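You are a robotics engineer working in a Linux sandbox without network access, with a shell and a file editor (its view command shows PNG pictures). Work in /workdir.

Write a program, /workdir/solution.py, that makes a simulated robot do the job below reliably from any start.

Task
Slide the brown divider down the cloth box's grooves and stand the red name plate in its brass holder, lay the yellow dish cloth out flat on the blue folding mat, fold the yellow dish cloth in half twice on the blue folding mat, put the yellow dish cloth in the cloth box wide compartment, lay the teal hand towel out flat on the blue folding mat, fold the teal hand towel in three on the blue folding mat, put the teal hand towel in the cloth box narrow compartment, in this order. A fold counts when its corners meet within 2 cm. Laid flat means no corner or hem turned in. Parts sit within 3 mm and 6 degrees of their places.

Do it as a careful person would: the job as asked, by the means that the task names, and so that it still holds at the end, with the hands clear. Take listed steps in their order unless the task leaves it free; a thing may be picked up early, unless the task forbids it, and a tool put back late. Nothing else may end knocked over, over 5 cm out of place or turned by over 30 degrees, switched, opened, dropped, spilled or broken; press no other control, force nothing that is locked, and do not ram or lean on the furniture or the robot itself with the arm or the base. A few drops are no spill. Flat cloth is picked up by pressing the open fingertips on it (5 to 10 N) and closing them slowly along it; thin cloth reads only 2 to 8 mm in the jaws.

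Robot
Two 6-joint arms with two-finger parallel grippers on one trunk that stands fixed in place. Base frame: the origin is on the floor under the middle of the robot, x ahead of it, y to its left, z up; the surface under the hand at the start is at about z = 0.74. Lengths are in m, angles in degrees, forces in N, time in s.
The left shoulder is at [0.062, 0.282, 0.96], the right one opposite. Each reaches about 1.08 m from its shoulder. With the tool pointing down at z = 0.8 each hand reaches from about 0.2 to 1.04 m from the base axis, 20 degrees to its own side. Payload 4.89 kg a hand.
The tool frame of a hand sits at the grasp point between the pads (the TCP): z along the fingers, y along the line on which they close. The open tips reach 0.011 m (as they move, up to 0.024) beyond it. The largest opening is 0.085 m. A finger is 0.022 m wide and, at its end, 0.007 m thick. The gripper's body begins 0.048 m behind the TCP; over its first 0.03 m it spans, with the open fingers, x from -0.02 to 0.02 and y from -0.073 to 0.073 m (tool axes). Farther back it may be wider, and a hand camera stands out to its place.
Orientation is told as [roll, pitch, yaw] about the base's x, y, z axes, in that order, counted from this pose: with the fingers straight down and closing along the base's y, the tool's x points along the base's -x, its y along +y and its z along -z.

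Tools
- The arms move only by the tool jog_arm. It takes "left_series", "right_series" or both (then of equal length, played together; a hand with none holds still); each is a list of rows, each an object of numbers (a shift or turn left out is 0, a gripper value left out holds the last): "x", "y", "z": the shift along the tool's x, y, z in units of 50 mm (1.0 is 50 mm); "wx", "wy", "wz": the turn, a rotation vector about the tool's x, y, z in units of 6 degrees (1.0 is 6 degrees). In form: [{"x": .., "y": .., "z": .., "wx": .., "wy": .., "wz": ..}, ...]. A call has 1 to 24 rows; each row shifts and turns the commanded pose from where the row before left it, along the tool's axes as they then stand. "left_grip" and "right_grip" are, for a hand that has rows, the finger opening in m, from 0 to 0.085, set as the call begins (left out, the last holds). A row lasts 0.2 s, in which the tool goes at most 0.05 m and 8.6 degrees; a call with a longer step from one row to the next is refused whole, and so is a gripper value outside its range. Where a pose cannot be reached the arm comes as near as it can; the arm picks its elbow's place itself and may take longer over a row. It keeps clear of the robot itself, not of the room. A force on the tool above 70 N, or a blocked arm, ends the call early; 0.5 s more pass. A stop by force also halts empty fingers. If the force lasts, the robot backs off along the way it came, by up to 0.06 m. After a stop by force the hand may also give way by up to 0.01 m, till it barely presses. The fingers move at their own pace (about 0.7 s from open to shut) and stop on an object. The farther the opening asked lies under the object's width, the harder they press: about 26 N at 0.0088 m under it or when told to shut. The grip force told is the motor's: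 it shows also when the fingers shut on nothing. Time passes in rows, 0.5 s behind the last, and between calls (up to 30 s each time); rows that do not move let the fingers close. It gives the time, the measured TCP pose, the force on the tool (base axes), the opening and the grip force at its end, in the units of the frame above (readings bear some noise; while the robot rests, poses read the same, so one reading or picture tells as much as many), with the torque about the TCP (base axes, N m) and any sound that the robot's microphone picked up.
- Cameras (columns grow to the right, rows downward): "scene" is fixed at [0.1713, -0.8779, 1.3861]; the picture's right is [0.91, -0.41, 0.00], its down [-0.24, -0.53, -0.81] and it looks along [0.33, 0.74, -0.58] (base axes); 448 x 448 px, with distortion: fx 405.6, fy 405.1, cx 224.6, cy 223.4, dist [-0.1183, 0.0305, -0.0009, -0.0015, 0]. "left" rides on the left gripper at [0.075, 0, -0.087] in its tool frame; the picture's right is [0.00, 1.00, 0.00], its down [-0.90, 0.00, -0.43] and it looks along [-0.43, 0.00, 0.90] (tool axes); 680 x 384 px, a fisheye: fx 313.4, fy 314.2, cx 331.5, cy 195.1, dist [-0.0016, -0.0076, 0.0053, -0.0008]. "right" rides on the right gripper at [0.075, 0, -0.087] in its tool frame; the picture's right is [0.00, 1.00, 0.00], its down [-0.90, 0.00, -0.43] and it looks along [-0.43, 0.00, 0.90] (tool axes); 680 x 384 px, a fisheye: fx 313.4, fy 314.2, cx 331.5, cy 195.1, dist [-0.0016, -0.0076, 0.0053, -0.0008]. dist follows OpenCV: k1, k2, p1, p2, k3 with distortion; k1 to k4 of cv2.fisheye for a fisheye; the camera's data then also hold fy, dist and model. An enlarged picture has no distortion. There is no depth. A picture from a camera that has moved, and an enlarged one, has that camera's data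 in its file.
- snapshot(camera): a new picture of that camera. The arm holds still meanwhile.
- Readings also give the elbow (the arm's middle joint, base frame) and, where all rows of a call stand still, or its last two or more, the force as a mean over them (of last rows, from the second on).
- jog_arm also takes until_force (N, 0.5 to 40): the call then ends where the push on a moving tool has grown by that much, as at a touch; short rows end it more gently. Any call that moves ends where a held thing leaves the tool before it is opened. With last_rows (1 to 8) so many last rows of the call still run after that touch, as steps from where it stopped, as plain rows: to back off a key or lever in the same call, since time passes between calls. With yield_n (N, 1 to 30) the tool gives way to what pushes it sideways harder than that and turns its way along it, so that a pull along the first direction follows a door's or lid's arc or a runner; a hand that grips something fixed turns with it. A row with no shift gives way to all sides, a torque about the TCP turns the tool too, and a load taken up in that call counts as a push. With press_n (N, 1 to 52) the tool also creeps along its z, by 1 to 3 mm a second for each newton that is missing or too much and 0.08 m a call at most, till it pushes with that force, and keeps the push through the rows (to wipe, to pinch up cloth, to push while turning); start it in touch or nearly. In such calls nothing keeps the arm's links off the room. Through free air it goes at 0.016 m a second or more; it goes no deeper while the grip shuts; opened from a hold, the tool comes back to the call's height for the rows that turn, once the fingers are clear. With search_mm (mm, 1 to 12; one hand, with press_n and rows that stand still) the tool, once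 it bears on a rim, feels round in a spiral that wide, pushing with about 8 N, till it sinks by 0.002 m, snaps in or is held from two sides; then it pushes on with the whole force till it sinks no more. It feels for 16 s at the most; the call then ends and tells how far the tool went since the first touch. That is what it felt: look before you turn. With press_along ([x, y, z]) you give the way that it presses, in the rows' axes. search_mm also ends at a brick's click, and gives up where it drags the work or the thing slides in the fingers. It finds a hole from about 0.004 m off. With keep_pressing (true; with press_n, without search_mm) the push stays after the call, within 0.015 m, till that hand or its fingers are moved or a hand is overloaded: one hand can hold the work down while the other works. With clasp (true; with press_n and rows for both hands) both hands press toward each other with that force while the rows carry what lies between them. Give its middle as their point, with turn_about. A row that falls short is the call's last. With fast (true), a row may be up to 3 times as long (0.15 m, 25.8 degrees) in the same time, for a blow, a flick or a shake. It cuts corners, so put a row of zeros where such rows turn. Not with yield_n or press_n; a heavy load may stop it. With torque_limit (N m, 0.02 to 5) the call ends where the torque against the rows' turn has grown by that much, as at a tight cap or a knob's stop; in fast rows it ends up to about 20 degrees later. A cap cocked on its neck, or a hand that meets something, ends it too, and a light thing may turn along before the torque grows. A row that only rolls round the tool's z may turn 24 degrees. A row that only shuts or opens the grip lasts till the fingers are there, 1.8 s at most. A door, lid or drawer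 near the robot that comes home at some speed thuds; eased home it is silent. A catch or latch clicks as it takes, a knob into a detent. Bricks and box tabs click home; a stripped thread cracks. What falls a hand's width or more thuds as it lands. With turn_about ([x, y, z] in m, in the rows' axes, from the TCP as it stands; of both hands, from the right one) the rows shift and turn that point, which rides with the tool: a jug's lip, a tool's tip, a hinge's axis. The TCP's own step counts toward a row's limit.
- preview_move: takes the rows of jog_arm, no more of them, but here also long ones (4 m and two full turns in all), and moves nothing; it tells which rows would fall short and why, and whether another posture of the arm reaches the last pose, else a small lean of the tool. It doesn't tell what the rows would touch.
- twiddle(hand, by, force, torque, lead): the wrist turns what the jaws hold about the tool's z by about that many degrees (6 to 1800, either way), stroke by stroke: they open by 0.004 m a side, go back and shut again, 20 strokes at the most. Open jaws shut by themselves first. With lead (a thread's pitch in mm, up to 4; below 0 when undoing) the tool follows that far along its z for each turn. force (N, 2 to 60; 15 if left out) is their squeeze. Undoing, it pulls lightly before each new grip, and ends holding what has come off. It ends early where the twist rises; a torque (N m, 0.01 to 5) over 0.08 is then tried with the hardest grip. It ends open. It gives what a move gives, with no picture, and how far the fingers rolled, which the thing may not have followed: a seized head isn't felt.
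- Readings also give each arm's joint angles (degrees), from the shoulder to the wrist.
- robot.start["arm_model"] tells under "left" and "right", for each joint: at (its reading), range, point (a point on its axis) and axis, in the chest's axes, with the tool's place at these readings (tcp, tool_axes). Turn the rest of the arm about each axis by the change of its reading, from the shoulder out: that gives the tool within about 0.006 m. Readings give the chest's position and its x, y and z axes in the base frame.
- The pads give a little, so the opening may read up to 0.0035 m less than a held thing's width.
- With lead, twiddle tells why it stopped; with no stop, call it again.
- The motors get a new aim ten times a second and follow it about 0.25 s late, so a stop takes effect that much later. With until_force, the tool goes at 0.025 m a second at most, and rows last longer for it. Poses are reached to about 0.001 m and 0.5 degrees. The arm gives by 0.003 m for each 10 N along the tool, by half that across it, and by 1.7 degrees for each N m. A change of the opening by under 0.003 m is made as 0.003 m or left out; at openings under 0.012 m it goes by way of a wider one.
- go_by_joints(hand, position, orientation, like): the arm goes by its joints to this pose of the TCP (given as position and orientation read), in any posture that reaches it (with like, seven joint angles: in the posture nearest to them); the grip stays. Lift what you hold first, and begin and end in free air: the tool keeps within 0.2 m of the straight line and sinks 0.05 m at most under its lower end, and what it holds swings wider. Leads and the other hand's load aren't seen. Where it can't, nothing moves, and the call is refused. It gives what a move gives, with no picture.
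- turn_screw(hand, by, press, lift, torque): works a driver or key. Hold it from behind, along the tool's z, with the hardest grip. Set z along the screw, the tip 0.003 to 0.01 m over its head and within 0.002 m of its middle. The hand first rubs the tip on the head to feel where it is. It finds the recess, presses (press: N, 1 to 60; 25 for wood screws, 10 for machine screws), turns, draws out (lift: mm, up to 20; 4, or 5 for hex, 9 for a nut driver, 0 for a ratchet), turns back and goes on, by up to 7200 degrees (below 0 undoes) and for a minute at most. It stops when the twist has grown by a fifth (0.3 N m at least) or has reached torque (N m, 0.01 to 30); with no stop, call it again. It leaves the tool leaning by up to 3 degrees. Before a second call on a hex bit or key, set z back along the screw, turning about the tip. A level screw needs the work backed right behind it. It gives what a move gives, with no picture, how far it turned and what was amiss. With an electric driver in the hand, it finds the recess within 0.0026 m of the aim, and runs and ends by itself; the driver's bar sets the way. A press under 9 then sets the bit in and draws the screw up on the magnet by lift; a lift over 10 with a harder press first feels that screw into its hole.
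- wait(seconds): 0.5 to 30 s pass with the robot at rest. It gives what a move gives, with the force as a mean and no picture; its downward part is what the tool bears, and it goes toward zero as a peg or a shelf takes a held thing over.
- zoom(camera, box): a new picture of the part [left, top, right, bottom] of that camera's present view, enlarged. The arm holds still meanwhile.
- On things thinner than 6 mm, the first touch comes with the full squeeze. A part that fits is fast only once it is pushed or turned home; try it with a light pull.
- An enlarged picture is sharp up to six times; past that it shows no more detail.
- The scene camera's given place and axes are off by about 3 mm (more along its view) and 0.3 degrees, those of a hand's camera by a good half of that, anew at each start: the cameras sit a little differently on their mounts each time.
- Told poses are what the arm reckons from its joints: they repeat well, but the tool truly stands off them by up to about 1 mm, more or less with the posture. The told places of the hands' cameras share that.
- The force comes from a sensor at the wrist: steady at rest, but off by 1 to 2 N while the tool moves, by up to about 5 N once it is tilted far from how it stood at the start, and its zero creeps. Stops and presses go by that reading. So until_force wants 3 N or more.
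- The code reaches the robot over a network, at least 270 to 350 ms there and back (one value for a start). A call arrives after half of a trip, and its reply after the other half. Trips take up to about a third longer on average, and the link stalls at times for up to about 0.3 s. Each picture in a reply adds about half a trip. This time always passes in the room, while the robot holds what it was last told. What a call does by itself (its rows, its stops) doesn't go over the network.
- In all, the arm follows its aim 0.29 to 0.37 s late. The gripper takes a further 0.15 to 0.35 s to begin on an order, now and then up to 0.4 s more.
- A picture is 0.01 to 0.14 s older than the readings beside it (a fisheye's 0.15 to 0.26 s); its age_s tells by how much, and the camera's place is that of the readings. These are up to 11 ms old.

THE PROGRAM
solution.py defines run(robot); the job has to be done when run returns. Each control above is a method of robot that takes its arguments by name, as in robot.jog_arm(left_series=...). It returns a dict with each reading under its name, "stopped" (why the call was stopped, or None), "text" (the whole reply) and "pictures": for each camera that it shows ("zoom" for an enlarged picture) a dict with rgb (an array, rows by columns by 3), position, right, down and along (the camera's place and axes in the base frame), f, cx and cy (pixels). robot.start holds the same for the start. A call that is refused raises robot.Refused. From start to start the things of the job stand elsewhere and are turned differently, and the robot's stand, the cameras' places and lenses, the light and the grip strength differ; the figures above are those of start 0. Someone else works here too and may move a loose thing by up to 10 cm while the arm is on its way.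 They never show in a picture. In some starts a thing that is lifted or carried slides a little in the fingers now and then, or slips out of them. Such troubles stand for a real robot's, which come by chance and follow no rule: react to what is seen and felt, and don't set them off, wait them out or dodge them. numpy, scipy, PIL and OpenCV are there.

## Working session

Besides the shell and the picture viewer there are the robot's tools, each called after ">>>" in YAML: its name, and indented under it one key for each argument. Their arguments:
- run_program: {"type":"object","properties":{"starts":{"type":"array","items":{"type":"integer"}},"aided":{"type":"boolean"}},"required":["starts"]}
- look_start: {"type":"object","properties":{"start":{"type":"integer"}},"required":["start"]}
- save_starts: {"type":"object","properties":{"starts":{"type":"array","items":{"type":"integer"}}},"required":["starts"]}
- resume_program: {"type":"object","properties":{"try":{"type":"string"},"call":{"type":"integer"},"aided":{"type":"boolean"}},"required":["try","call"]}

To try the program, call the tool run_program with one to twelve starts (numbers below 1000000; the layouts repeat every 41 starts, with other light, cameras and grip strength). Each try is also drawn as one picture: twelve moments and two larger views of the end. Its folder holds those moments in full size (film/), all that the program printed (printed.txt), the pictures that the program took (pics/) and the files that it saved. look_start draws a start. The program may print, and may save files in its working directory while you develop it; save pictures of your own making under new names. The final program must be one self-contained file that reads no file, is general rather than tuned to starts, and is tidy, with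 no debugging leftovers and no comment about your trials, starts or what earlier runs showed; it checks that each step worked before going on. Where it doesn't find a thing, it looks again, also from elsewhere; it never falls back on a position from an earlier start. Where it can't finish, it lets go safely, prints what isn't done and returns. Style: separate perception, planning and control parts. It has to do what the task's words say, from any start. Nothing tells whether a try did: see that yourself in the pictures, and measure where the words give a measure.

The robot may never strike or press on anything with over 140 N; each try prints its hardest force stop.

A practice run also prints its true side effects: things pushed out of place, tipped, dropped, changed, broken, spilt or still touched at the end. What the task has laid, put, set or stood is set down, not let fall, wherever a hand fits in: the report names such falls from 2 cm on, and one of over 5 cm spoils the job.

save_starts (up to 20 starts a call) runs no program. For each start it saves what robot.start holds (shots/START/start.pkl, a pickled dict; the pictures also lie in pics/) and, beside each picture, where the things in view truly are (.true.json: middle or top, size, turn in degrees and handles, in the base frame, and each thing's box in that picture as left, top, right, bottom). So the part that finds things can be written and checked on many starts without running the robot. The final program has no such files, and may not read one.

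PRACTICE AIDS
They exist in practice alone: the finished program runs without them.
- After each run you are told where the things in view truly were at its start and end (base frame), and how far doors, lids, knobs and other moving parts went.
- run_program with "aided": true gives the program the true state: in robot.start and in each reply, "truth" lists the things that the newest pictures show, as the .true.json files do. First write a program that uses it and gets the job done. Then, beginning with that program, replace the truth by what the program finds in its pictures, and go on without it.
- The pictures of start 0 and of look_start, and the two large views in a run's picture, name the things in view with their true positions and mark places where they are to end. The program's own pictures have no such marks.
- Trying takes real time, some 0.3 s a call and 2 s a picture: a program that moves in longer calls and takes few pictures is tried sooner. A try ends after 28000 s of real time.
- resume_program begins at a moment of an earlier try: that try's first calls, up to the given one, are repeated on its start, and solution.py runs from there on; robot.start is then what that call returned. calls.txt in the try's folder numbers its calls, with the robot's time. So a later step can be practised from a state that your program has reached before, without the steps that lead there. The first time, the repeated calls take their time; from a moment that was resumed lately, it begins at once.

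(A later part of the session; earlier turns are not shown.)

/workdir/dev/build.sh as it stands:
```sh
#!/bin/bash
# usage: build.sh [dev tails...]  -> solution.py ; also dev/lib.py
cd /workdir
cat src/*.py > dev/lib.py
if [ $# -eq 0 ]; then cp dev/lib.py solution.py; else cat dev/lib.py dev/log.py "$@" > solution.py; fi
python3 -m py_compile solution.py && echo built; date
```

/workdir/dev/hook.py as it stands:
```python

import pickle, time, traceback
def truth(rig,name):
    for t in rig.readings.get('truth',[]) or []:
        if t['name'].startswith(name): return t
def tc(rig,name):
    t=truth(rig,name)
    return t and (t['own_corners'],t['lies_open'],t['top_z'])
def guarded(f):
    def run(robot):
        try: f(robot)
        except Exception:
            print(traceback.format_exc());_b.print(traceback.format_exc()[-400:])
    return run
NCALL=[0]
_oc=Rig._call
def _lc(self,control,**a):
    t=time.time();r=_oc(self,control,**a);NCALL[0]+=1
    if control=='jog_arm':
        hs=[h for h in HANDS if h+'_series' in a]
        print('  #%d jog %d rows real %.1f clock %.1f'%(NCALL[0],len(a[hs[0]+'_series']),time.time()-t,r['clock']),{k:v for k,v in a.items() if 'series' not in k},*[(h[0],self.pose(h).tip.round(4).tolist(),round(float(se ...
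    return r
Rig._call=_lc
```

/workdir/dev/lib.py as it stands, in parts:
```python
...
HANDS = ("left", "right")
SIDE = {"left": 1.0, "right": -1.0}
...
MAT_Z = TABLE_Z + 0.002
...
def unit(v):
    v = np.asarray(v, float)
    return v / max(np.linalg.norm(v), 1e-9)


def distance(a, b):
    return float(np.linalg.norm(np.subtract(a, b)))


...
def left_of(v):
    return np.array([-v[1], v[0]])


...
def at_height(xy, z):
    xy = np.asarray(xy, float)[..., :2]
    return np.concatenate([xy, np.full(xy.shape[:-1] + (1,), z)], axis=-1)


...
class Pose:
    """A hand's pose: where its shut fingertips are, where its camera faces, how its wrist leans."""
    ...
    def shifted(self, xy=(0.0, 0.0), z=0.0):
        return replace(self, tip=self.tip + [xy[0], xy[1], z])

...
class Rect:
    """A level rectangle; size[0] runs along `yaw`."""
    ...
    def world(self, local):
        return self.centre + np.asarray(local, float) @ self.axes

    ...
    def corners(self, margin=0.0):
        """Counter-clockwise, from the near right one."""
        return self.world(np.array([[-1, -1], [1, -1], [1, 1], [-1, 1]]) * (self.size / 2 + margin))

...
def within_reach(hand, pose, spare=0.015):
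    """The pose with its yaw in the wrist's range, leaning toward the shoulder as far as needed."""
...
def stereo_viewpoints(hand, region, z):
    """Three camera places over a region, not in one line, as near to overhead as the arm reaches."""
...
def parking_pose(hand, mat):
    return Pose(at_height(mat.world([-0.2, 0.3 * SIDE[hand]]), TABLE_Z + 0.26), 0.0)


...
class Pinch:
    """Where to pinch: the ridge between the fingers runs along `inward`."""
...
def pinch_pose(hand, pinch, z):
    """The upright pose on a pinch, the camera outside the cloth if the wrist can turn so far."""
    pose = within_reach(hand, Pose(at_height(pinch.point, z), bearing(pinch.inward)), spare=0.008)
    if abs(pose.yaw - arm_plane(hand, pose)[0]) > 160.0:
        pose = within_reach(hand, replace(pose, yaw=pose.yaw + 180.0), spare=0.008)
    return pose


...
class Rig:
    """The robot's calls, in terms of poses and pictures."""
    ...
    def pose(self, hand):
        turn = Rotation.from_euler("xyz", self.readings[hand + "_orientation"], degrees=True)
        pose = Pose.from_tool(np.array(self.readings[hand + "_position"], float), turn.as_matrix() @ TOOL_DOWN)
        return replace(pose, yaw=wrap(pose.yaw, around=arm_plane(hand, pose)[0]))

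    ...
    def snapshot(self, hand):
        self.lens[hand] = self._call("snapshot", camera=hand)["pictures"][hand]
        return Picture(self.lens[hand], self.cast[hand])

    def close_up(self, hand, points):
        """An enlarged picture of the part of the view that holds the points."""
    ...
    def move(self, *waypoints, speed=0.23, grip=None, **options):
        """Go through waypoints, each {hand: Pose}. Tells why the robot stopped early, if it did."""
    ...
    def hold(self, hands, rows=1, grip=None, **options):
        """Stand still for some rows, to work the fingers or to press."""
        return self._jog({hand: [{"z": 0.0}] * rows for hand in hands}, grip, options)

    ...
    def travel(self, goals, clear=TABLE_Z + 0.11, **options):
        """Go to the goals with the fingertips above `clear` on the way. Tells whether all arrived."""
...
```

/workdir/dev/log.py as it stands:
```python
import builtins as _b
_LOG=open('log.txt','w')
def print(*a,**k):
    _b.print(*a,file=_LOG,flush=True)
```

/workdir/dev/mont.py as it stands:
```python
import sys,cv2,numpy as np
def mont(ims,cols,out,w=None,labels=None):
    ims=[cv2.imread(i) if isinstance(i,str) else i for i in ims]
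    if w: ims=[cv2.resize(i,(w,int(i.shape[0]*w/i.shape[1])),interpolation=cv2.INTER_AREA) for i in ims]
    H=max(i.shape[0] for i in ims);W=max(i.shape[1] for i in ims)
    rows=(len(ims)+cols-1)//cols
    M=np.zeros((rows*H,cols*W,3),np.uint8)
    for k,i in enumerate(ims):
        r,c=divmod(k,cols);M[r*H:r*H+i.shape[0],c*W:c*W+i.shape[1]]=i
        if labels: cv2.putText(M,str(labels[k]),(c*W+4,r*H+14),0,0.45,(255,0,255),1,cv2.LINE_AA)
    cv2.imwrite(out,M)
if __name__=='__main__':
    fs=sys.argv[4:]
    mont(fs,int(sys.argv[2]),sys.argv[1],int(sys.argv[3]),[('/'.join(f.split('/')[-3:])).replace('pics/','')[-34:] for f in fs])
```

View /tmp/m.png

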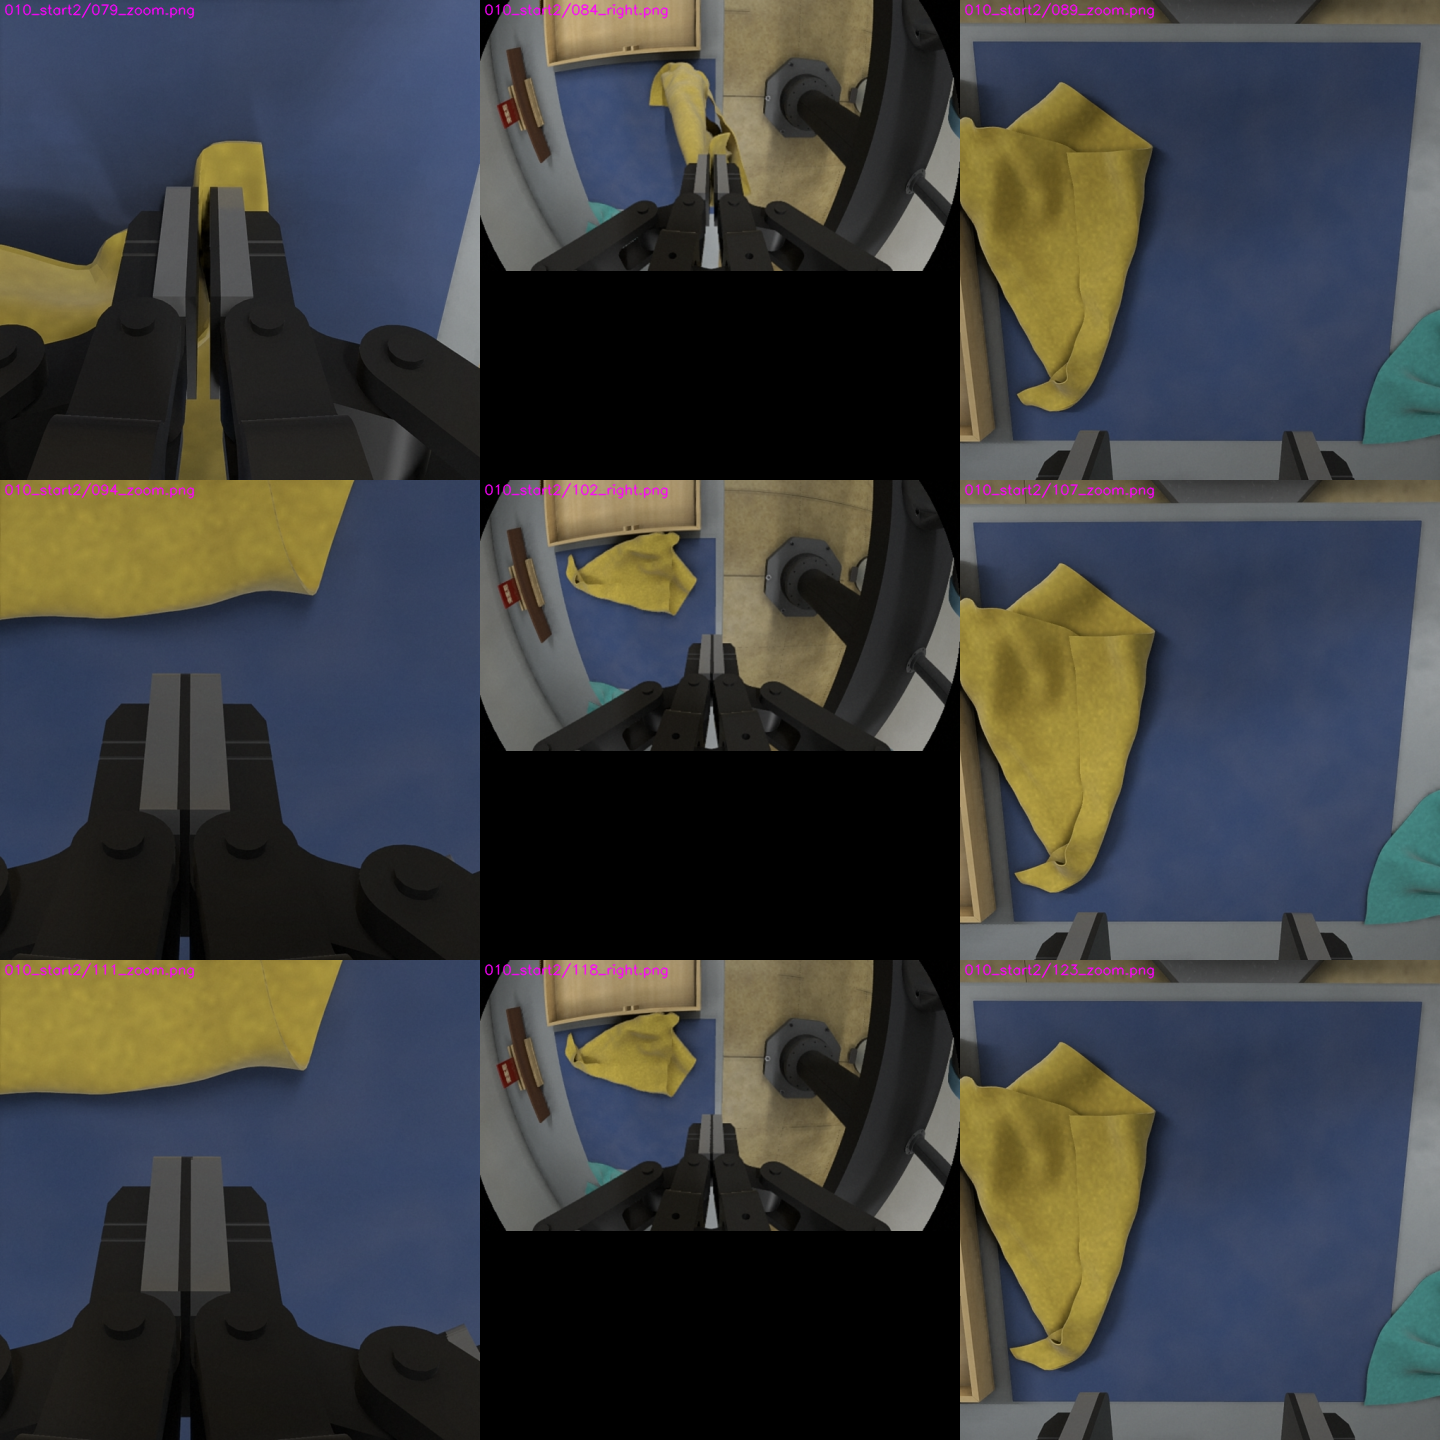

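```bash
cd /workdir && cat > dev/t2.py <<'E'
@guarded
def run(robot):
    rig=Rig(robot)
    mat=Rect(np.array([0.67,-0.08]),np.array([.35,.37]),0.0)
    def look():
        rig.travel({'right':stereo_viewpoints('right',mat.corners(),MAT_Z)[0],'left':parking_pose('left',mat)})
        rig.close_up('right',at_height(mat.corners(0.01),MAT_Z));print('RESULT',tc(rig,'yellow'))
    rig.snapshot('right')
    for opening,inset,slack,speed in ((0.03,0.022,0.004,0.12),(0.04,0.008,0.004,0.12),(0.04,0.008,0.004,0.24)):
        if truth(rig,'yellow')['lies_open']<0.6: return
        C=np.array(truth(rig,'yellow')['own_corners'])[:,:2]
        near=C[np.argsort(C[:,0])[:2]];near=near[np.argsort(-near[:,1])]
        u=unit(near[0]-near[1]);n=-left_of(u)
        P={h:pinch_pose(h,Pinch(c-SIDE[h]*u*0.018+n*inset,-SIDE[h]*u),MAT_Z+0.004) for h,c in zip(HANDS,near)}
        rig.travel({h:p.shifted(z=0.015) for h,p in P.items()},grip=opening)
        rig.move(P,speed=0.025,until_force=4)
        rig.hold(HANDS,rows=5,press_n=7)
        rig.hold(HANDS,rows=2,press_n=7,grip=0.0)
        rig.close_up('right',rig.pose('right').tip+np.array([[.05,.04,0],[-.05,-.03,0]]))
        if min(rig.opening(h) for h in HANDS)<0.0004:
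            rig.hold(HANDS,rows=1,grip=0.045);continue
        gap=distance(P['left'].tip,P['right'].tip)
        def pair(x,z,gap): return {h:within_reach(h,Pose(at_height(mat.world([x,SIDE[h]*gap/2]),MAT_Z+z),-90*SIDE[h])) for h in HANDS}
        rig.move(pair(-0.08,0.1,gap),pair(-0.08,0.31,gap))
        rig.move(pair(-0.08,0.31,0.3),speed=0.025,until_force=3.0)
        gap=distance(rig.pose('left').tip,rig.pose('right').tip)-slack
        print('gap',gap,tc(rig,'yellow'))
        rig.move(pair(-0.17,0.29,gap))
        rig.snapshot('right');print(tc(rig,'yellow'))
        rig.move(pair(0.11,0.02,gap),pair(0.135,0.004,gap),speed=speed)
        print(tc(rig,'yellow'))
        rig.hold(HANDS,rows=1,grip=0.045)
        look()
E
dev/build.sh dev/hook.py dev/t2.py
```

```text
built
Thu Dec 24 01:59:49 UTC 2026
```

>>> resume_program:
  try: "runs/009_start2"
  call: 54
  aided: true

```text
start 2: the program ran to its end; ended at 154 s after 14 calls; force stops 0; side effects: none; picture: runs/011_start2/film.png
truly, at the start (base frame, m): brown divider middle [0.935, -0.202, 0.768], turned -84.0 degrees; red name plate middle [0.994, -0.196, 0.781], turned -84.0 degrees; yellow dish cloth middle [0.603, 0.25, 0.759], its own corners [[0.589, 0.253, 0.741], [0.593, 0.186, 0.741], [0.683, 0.245, 0.741], [0.572, 0.336, 0.741]], 21% lying open; blue folding mat top [0.67, -0.08, 0.742], turned -90.0 degrees; cloth box wide compartment top [0.738, -0.43, 0.746], turned -90.0 degrees; teal hand towel middle [0.812, 0.205, 0.752], its own corners [[0.891, 0.285, 0.773], [0.884, 0.178, 0.741], [0.848, 0.086, 0.743], [0.694, 0.232, 0.742]], 44% lying open; cloth box narrow compartment top [0.584, -0.43, 0.746], turned -90.0 degrees; cloth box middle [0.685,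 -0.43, 0.758], turned -90.0 degrees
truly, at the end (base frame, m): brown divider middle [0.935, -0.202, 0.768], turned -84.0 degrees; red name plate middle [0.994, -0.196, 0.781], turned -84.0 degrees; yellow dish cloth middle [0.647, -0.205, 0.756], its own corners [[0.801, -0.25, 0.764], [0.607, -0.279, 0.747], [0.641, -0.145, 0.745], [0.561, -0.234, 0.766]], 33% lying open; blue folding mat top [0.67, -0.08, 0.742], turned -90.0 degrees; cloth box wide compartment top [0.738, -0.43, 0.746], turned -90.0 degrees; teal hand towel middle [0.812, 0.205, 0.752], its own corners [[0.891, 0.285, 0.773], [0.884, 0.178, 0.741], [0.848, 0.086, 0.743], [0.692, 0.231, 0.742]], 45% lying open; cloth box narrow compartment top [0.584, -0.43, 0.746], turned -90.0 degrees; slotted rest middle [0.964, -0.199, 0.749], turned -84.0 degrees
```

```bash
cd /workdir; d=$(ls -d runs/* | tail -1); echo $d; grep -v "^  #" $d/log.txt; grep press_n $d/log.txt | cut -c1-280 ; python3 dev/mont.py /tmp/m.png 3 400 $(ls $d/pics/*.png | grep -v '/000_' | tail -9)
```

```text
runs/011_start2
gap 0.29531660163967394 ([[0.582, -0.252, 1.049], [0.522, -0.228, 0.826], [0.658, -0.109, 0.743], [0.523, -0.194, 0.816]], 0.15, 1.062)
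([[0.493, -0.25, 1.028], [0.449, -0.264, 0.808], [0.642, -0.146, 0.757], [0.431, -0.262, 0.805]], 0.17, 1.042)
([[0.798, -0.251, 0.743], [0.607, -0.279, 0.748], [0.641, -0.145, 0.745], [0.563, -0.232, 0.768]], 0.33, 0.793)
RESULT ([[0.801, -0.25, 0.764], [0.607, -0.279, 0.747], [0.641, -0.145, 0.745], [0.561, -0.234, 0.766]], 0.33, 0.786)
  #4 jog 5 rows real 3.8 clock 128.3 {'press_n': 7} ('l', [0.5473, 0.0432, 0.7432], -88.7, [-0.1, 0.2], [-2.2, 1.4, 7.8], 0.0304) ('r', [0.5532, -0.1931, 0.7424], 91.4, [-0.0, -0.0], [-1.0, -0.1, 8.1], 0.0301)  
  #5 jog 2 rows real 13.8 clock 134.5 {'left_grip': 0.0, 'right_grip': 0.0, 'press_n': 7} ('l', [0.5474, 0.0429, 0.7437], -88.8, [-0.2, 0.3], [-1.5, -1.7, 6.7], 0.002) ('r', [0.554, -0.193, 0.7437], 91.0, [0.0, -0.1], [1.9, 0.6, 7.2], 0.0023)  
```

View /tmp/m.png

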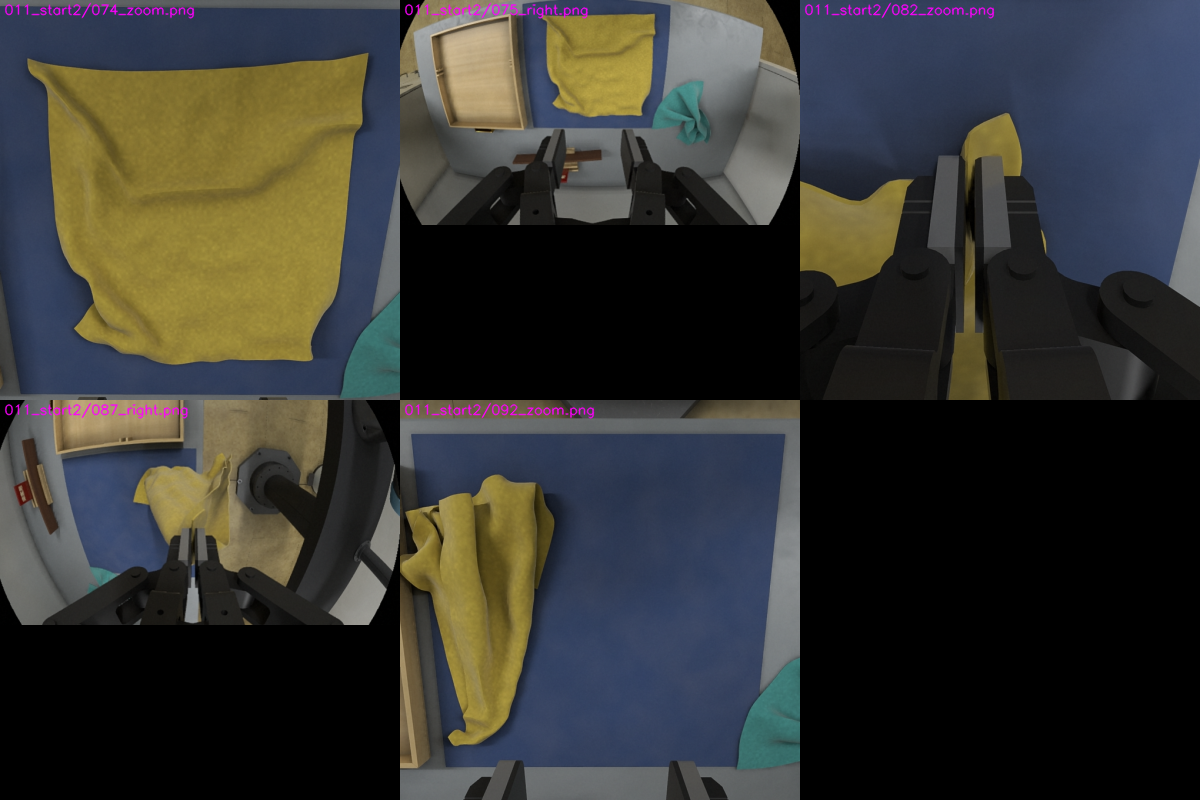

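```bash
cd /workdir && d=$(ls -d runs/* | tail -1); sed -n '2,7p' $d/log.txt | cut -c1-330; grep "^gap\|^stretch" runs/009_start*/log.txt | cut -c1-150
```

```text
  #3 jog 4 rows real 2.2 clock 126.3 {'until_force': 4} ('l', [0.5472, 0.0433, 0.7455], -88.9, [0.2, 0.2], [-0.3, 0.0, 0.4], 0.0304) ('r', [0.5532, -0.193, 0.7457], 91.3, [0.0, -0.1], [0.5, 0.1, 0.5], 0.0301)  
  #4 jog 5 rows real 3.8 clock 128.3 {'press_n': 7} ('l', [0.5473, 0.0432, 0.7432], -88.7, [-0.1, 0.2], [-2.2, 1.4, 7.8], 0.0304) ('r', [0.5532, -0.1931, 0.7424], 91.4, [-0.0, -0.0], [-1.0, -0.1, 8.1], 0.0301)  
  #5 jog 2 rows real 13.8 clock 134.5 {'left_grip': 0.0, 'right_grip': 0.0, 'press_n': 7} ('l', [0.5474, 0.0429, 0.7437], -88.8, [-0.2, 0.3], [-1.5, -1.7, 6.7], 0.002) ('r', [0.554, -0.193, 0.7437], 91.0, [0.0, -0.1], [1.9, 0.6, 7.2], 0.0023)  
  #7 jog 8 rows real 7.4 clock 137.7 {} ('l', [0.5909, 0.0391, 1.0485], -89.7, [0.1, 0.0], [0.3, -0.1, -0.3], 0.0) ('r', [0.5892, -0.1981, 1.0488], 90.2, [-0.0, 0.4], [0.5, 0.3, -0.5], 0.0023)  
  #8 jog 7 rows real 5.3 clock 140.1 {'until_force': 3.0} ('l', [0.5905, 0.0695, 1.0522], -90.2, [0.1, -0.0], [-0.3, -0.6, -0.1], 0.0) ('r', [0.5901, -0.2298, 1.0521], 89.8, [-0.0, -0.2], [0.1, 0.7, 0.2], 0.0023)  
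gap 0.29531660163967394 ([[0.582, -0.252, 1.049], [0.522, -0.228, 0.826], [0.658, -0.109, 0.743], [0.523, -0.194, 0.816]], 0.15, 1.062)
runs/009_start0/log.txt:stretch 0.2749116207217582 stopped in row 8 (right hand): the force on the tool changed by as much as was asked; the commanded
runs/009_start0/log.txt:gap 0.32258876158274674 [0.003, 0.0033] [array([-0.3, -2.7,  0.1]), array([-0.3,  2.6,  0.2])] {'name': 'yellow dish cloth', '
runs/009_start0/log.txt:stretch 0.21803021477428045 stopped in row 4 (left hand): the force on the tool changed by as much as was asked; the commanded
runs/009_start0/log.txt:gap 0.22987995432902553 [0.0033, 0.0] [array([-0.2,  0.4, -0.1]), array([ 0. , -0.1,  0.3])] {'name': 'yellow dish cloth', 'ce
runs/009_start0/log.txt:stretch 0.26800033641871523 stopped in row 8 (left hand): the force on the tool changed by as much as was asked; the commanded
runs/009_start0/log.txt:gap 0.31258700135687056 [0.003, 0.003] [array([-0.2, -2.4,  0.1]), array([-0.4,  2.1,  0.5])] {'name': 'yellow dish cloth', 'c
runs/009_start2/log.txt:stretch 0.1756969959437539 stopped in row 9 (left hand): the force on the tool changed by as much as was asked; the commanded 
runs/009_start2/log.txt:gap 0.23992496225361118 [0.0023, 0.0023] [array([ 0. , -2.6,  0.2]), array([ 0. ,  2.8, -0.4])] {'name': 'yellow dish cloth', 
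runs/009_start2/log.txt:stretch 0.2355049261981955 stopped in row 3 (right hand): the force on the tool changed by as much as was asked; the commanded
runs/009_start2/log.txt:gap 0.23945298904889623 [0.0023, 0.0023] [array([-0.3, -2.5,  0.1]), array([ 0.4,  2.5, -0.6])] {'name': 'yellow dish cloth', 
runs/009_start2/log.txt:stretch 0.23102525170738847 stopped in row 3 (left hand): the force on the tool changed by as much as was asked; the commanded
runs/009_start2/log.txt:gap 0.23786338376305183 [0.0029, 0.0023] [array([ 0.3, -2. , -0.3]), array([ 0.4,  2.1, -0.1])] {'name': 'yellow dish cloth', 
runs/009_start2/log.txt:stretch 0.21358880752002182 stopped in row 3 (left hand): the force on the tool changed by as much as was asked; the commanded
runs/009_start2/log.txt:gap 0.21076850505176717 [0.002, 0.0032] [array([-0.2, -4.9,  0.2]), array([ 0.2,  4.7, -0.3])] {'name': 'yellow dish cloth', '
runs/009_start2/log.txt:stretch 0.3111137719432395 None
runs/009_start2/log.txt:gap 0.3952986951914862 [0.0023, 0.0016] [array([ 0.5, -2.8, -0.2]), array([ 0.1,  2.7, -0.5])] {'name': 'yellow dish cloth', '
runs/009_start4/log.txt:stretch 0.20997310560373528 stopped in row 10 (right hand): the force on the tool changed by as much as was asked; the command
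runs/009_start4/log.txt:gap 0.27983877936197066 [0.0016, 0.004] [array([-0.2, -3.1,  0.1]), array([ 0. ,  2.7, -0.1])] {'name': 'yellow dish cloth', '
runs/009_start4/log.txt:stretch 0.21156429219687203 stopped in row 7 (right hand): the force on the tool changed by as much as was asked; the commande
runs/009_start4/log.txt:gap 0.2500337370328635 [0.0024, 0.0032] [array([-0.3, -1.8,  0.2]), array([0. , 1.7, 0. ])] {'name': 'yellow dish cloth', 'cen
runs/009_start4/log.txt:stretch 0.29314520618326956 stopped in row 11 (left hand): the force on the tool changed by as much as was asked; the commande
runs/009_start4/log.txt:gap 0.37375137321424845 [0.0024, 0.0016] [array([-0.1, -2.6,  0.2]), array([-0.1,  2.5,  0.6])] {'name': 'yellow dish cloth', 
runs/009_start4/log.txt:stretch 0.24171939152384206 stopped in row 3 (right hand): the force on the tool changed by as much as was asked; the commande
runs/009_start4/log.txt:gap 0.24522449364700183 [0.0024, 0.0029] [array([-0.7, -2.5,  0.2]), array([0. , 2.2, 0.1])] {'name': 'yellow dish cloth', 'ce
runs/009_start4/log.txt:stretch 0.28833235956001596 stopped in row 10 (right hand): the force on the tool changed by as much as was asked; the command
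runs/009_start4/log.txt:gap 0.3625655237453846 [0.0032, 0.0024] [array([-0.4, -2.3,  0.4]), array([0. , 1.9, 0.8])] {'name': 'yellow dish cloth', 'cen
```

```bash
cd /workdir && ls -la . src dev runs && wc -l src/* dev/*.py && cat src/00_head.py src/10_camera.py
```

```text
.:
total 68
drwxr-xr-x  9 agent agent  4096 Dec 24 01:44 .
drwxr-xr-x 22 root  root   4096 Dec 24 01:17 ..
drwxr-xr-x  2 agent agent  4096 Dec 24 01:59 __pycache__
drwxr-xr-x  2 agent agent  4096 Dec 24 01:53 dev
drwxr-xr-x  2 agent agent  4096 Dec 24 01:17 pics
drwxr-xr-x 20 agent agent  4096 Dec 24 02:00 runs
drwxr-xr-x 45 agent agent  4096 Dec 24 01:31 shots
-rw-r--r--  1 agent agent 31874 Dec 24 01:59 solution.py
drwxr-xr-x  2 agent agent  4096 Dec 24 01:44 src
drwxr-xr-x  3 agent agent  4096 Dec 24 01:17 start0

dev:
total 100
drwxr-xr-x 2 agent agent  4096 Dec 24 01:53 .
drwxr-xr-x 9 agent agent  4096 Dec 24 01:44 ..
-rw-r--r-- 1 agent agent  2361 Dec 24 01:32 base.py
-rwxr-xr-x 1 agent agent   274 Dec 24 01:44 build.sh
-rw-r--r-- 1 agent agent   909 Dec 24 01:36 cam.py
-rw-r--r-- 1 agent agent  1015 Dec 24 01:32 e1.py
-rw-r--r-- 1 agent agent  1344 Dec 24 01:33 e2.py
-rw-r--r-- 1 agent agent  1092 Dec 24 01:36 e3.py
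-rw-r--r-- 1 agent agent  1435 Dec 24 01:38 e4.py
-rw-r--r-- 1 agent agent  1174 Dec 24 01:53 hook.py
-rw-r--r-- 1 agent agent 28688 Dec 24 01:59 lib.py
-rw-r--r-- 1 agent agent   104 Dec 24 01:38 log.py
-rw-r--r-- 1 agent agent  2195 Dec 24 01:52 looks.py
-rw-r--r-- 1 agent agent   777 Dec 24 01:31 mont.py
-rw-r--r-- 1 agent agent  1908 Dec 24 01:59 t2.py
-rw-r--r-- 1 agent agent  5955 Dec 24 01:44 t_flat.py
-rw-r--r-- 1 agent agent  1081 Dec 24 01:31 tab.py

runs:
total 80
drwxr-xr-x 20 agent agent 4096 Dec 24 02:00 .
drwxr-xr-x  9 agent agent 4096 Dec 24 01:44 ..
drwxr-xr-x  3 agent agent 4096 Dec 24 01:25 002_start1
drwxr-xr-x  4 agent agent 4096 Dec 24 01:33 005_start0
drwxr-xr-x  4 agent agent 4096 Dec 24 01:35 006_start0
drwxr-xr-x  4 agent agent 4096 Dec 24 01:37 007_start0
drwxr-xr-x  4 agent agent 4096 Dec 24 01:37 007_start1
drwxr-xr-x  4 agent agent 4096 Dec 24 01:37 007_start2
drwxr-xr-x  4 agent agent 4096 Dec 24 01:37 007_start3
drwxr-xr-x  4 agent agent 4096 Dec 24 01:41 008_start1
drwxr-xr-x  4 agent agent 4096 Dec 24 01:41 008_start11
drwxr-xr-x  4 agent agent 4096 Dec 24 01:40 008_start14
drwxr-xr-x  4 agent agent 4096 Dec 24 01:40 008_start32
drwxr-xr-x  4 agent agent 4096 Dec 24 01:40 008_start4
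drwxr-xr-x  4 agent agent 4096 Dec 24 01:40 008_start6
drwxr-xr-x  4 agent agent 4096 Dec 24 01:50 009_start0
drwxr-xr-x  4 agent agent 4096 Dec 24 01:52 009_start2
drwxr-xr-x  4 agent agent 4096 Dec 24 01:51 009_start4
drwxr-xr-x  4 agent agent 4096 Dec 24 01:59 010_start2
drwxr-xr-x  4 agent agent 4096 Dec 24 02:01 011_start2

src:
total 52
drwxr-xr-x 2 agent agent 4096 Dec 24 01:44 .
drwxr-xr-x 9 agent agent 4096 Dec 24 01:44 ..
-rw-r--r-- 1 agent agent 4625 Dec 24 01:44 00_head.py
-rw-r--r-- 1 agent agent 4426 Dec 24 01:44 10_camera.py
-rw-r--r-- 1 agent agent 1086 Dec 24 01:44 12_mat.py
-rw-r--r-- 1 agent agent 7208 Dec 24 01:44 16_cloth.py
-rw-r--r-- 1 agent agent 2754 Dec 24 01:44 20_plan_arm.py
-rw-r--r-- 1 agent agent 2935 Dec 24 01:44 26_plan_cloth.py
-rw-r--r-- 1 agent agent 5654 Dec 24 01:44 30_control.py
  148 src/00_head.py
  104 src/10_camera.py
   29 src/12_mat.py
  150 src/16_cloth.py
   61 src/20_plan_arm.py
   66 src/26_plan_cloth.py
  117 src/30_control.py
   55 dev/base.py
   20 dev/cam.py
   21 dev/e1.py
   30 dev/e2.py
   17 dev/e3.py
   26 dev/e4.py
   24 dev/hook.py
  675 dev/lib.py
    4 dev/log.py
   40 dev/looks.py
   14 dev/mont.py
   33 dev/t2.py
  111 dev/t_flat.py
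   13 dev/tab.py
 1758 total
"""Fit the cloth box with its divider and name plate, then flatten, fold and stow two cloths.

Parts: geometry, perception (pictures -> things), planning (things -> poses),
control (poses -> robot calls) and the job, which looks, acts and checks.
Lengths are in metres, angles in degrees, all in the base frame.
"""
from dataclasses import dataclass, field, replace
from itertools import combinations

import cv2
import numpy as np
from scipy import ndimage
from scipy.optimize import least_squares
from scipy.spatial.transform import Rotation

HANDS = ("left", "right")
SIDE = {"left": 1.0, "right": -1.0}
OTHER = {"left": "right", "right": "left"}

TABLE_Z = 0.740
MAT_Z = TABLE_Z + 0.002
TIP_REACH = 0.024                     # shut fingertips beyond the TCP
FINGER_HALF_WIDTH = 0.011
WIDE_OPEN = 0.085
CAMERA_MOUNT = np.array([0.075, 0.0, -0.087])
CAMERA_TILT = 25.5
CAMERA_CLEAR_ROWS = 232               # picture rows that the fingers never cover


class StepFailed(Exception):
    """A step of the job could not be finished."""


# =============================================================================
# Geometry
# =============================================================================

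TOOL_DOWN = np.diag([-1.0, 1.0, -1.0])


def unit(v):
    v = np.asarray(v, float)
    return v / max(np.linalg.norm(v), 1e-9)


def distance(a, b):
    return float(np.linalg.norm(np.subtract(a, b)))


def direction(degrees):
    return np.array([np.cos(np.radians(degrees)), np.sin(np.radians(degrees))])


def bearing(v):
    return float(np.degrees(np.arctan2(v[1], v[0])))


def left_of(v):
    return np.array([-v[1], v[0]])


def wrap(angle, around=0.0, period=360.0):
    return (angle - around + period / 2) % period + around - period / 2


def at_height(xy, z):
    xy = np.asarray(xy, float)[..., :2]
    return np.concatenate([xy, np.full(xy.shape[:-1] + (1,), z)], axis=-1)


def ramp(value, zero, one):
    """0 at `zero`, 1 at `one`, linear in between."""
    return float(np.clip((value - zero) / (one - zero), 0.0, 1.0))


def leaning(lean):
    """The rotation that tips the vertical toward the level vector `lean` (degrees)."""
    return Rotation.from_rotvec([-lean[1], lean[0], 0.0], degrees=True).as_matrix()


@dataclass
class Pose:
    """A hand's pose: where its shut fingertips are, where its camera faces, how its wrist leans."""
    tip: np.ndarray
    yaw: float
    lean: np.ndarray = field(default_factory=lambda: np.zeros(2))

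    @classmethod
    def from_tool(cls, tcp, axes):
        up = -axes[:, 2]
        lean = unit(up[:2]) * np.degrees(np.arccos(np.clip(up[2], -1, 1)))
        upright = leaning(lean).T @ axes @ TOOL_DOWN
        return cls(tcp + TIP_REACH * axes[:, 2], bearing(upright[:, 0]), lean)

    @property
    def axes(self):
        turn = Rotation.from_euler("z", self.yaw, degrees=True).as_matrix()
        return leaning(self.lean) @ turn @ TOOL_DOWN

    @property
    def tcp(self):
        return self.tip - TIP_REACH * self.axes[:, 2]

    def shifted(self, xy=(0.0, 0.0), z=0.0):
        return replace(self, tip=self.tip + [xy[0], xy[1], z])

    def at(self, z):
        return replace(self, tip=at_height(self.tip, z))

    def toward(self, other, share):
        return Pose(self.tip + share * (other.tip - self.tip),
                    self.yaw + share * (other.yaw - self.yaw),
                    self.lean + share * (other.lean - self.lean))


@dataclass
class Rect:
    """A level rectangle; size[0] runs along `yaw`."""
    centre: np.ndarray
    size: np.ndarray
    yaw: float

    @classmethod
    def around(cls, points):
        """The smallest rectangle round the points, its first axis nearest to the base's x."""
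        centre, size, angle = cv2.minAreaRect(np.float32(points))
        yaw = wrap(angle, period=90.0)
        swapped = round((angle - yaw) / 90.0) % 2
        return cls(np.array(centre), np.array(size[::-1] if swapped else size), yaw)

    @property
    def axes(self):
        return np.array([direction(self.yaw), direction(self.yaw + 90.0)])

    def world(self, local):
        return self.centre + np.asarray(local, float) @ self.axes

    def local(self, world):
        return (np.asarray(world, float)[..., :2] - self.centre) @ self.axes.T

    def corners(self, margin=0.0):
        """Counter-clockwise, from the near right one."""
        return self.world(np.array([[-1, -1], [1, -1], [1, 1], [-1, 1]]) * (self.size / 2 + margin))

    def overhang(self, points):
        """How far each point lies outside (negative: inside)."""
        return np.max(np.abs(self.local(points)) - self.size / 2, axis=-1)


# =============================================================================
# Perception: cameras and colours
# =============================================================================

MAT_CHROMA = np.array([-0.18, 0.35])  # log(R/G), log(B/G) under neutral light


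class Picture:
    """A hand camera's picture with its calibration and the colour cast to take off it."""

    def __init__(self, data, cast=(0.0, 0.0)):
        self.data = data
        self.position = np.asarray(data["position"], float)
        self.axes = np.array([data["right"], data["down"], data["along"]], float)
        self.focal = np.array([data["f"], data.get("fy", data["f"])])
        self.middle = np.array([data["cx"], data["cy"]])
        self.fisheye = data.get("model") == "fisheye"
        gain = np.exp([-cast[0], 0.0, -cast[1]])
        self.rgb = ((np.asarray(data["rgb"]) + 2.0) * gain).astype(np.float32)

    def project(self, points):
        seen = (np.asarray(points, float) - self.position) @ self.axes.T
        if self.fisheye:
            radius = np.hypot(seen[..., 0], seen[..., 1]) + 1e-12
            angle = np.arctan2(radius, seen[..., 2])
            scale = angle * np.polyval([*self.data["dist"][::-1], 1.0], angle ** 2) / radius
        else:
            scale = 1.0 / np.maximum(seen[..., 2], 1e-6)
        return self.middle + self.focal * seen[..., :2] * scale[..., None]

    def sample(self, points):
        """The colours at a 2-D array of points; zero where the picture does not show them."""
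        pixels = self.project(points).astype(np.float32)
        return cv2.remap(self.rgb, pixels[..., 0], pixels[..., 1], cv2.INTER_LINEAR)


class Raster:
    """A metric grid on a level plane: rows along x, columns along y."""

    def __init__(self, points, step, margin=0.0):
        points = np.asarray(points, float)[:, :2]
        self.origin, self.step = points.min(axis=0) - margin, step
        self.shape = tuple(np.ceil((np.ptp(points, axis=0) + 2 * margin) / step).astype(int))
        self.xy = self.origin + step * np.stack(np.indices(self.shape), axis=-1)

    def view(self, picture, z):
        return picture.sample(at_height(self.xy, z))

    def read(self, image, xy):
        cells = (np.asarray(xy, float) - self.origin) / self.step
        return ndimage.map_coordinates(np.float32(image), np.moveaxis(cells, -1, 0), order=1, mode="nearest")

    def disc(self, diameter):
        width = 2 * int(round(diameter / self.step / 2)) + 1
        return cv2.getStructuringElement(cv2.MORPH_ELLIPSE, (width, width))

    def blob(self, mask, thinnest, least_area):
        """The largest patch of the mask that is nowhere too thin, holes filled; or None."""
        mask = cv2.morphologyEx(np.uint8(mask), cv2.MORPH_OPEN, self.disc(thinnest))
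        count, labels, stats, _ = cv2.connectedComponentsWithStats(mask)
        areas = stats[1:, cv2.CC_STAT_AREA] * self.step ** 2
        if count < 2 or areas.max() < least_area:
            return None
        return ndimage.binary_fill_holes(labels == 1 + areas.argmax())

    def outline(self, mask, spacing=0.001):
        """The mask's border, counter-clockwise in even steps."""
        borders, _ = cv2.findContours(np.uint8(mask), cv2.RETR_EXTERNAL, cv2.CHAIN_APPROX_NONE)
        ring = self.origin + self.step * max(borders, key=len)[:, 0, ::-1]
        if cv2.contourArea(np.float32(ring), oriented=True) < 0:
            ring = ring[::-1]
        ring = ndimage.gaussian_filter1d(ring, 1.0, axis=0, mode="wrap")
        ring = np.vstack([ring, ring[:1]])
        run = np.r_[0.0, np.cumsum(np.linalg.norm(np.diff(ring, axis=0), axis=1))]
        marks = np.arange(0.0, run[-1], spacing)
        return np.column_stack([np.interp(marks, run, ring[:, k]) for k in (0, 1)])


def chroma(rgb, blur=1.0):
    """log(R/G) and log(B/G): colour without brightness."""
    logs = np.log((cv2.GaussianBlur(rgb, (0, 0), blur) if blur else rgb) + 0.5)
    return logs[..., 0] - logs[..., 1], logs[..., 2] - logs[..., 1]


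def is_blue(red, blue):
    return (blue > 0.18) & (red < -0.03) & (red > -0.45)


def is_yellow(red, blue):
    return (blue < -0.42) & (red < 0.1 - 0.25 * blue)


def is_yellowish(red, blue):
    return (blue < -0.22) & (red < 0.15 - 0.25 * blue)


def is_teal(red, blue):
    return (red < -0.35) & (blue < 0.1)


def is_tealish(red, blue):
    return (red < -0.2 - 0.5 * np.maximum(blue, 0.0)) & (blue < 0.14)
```

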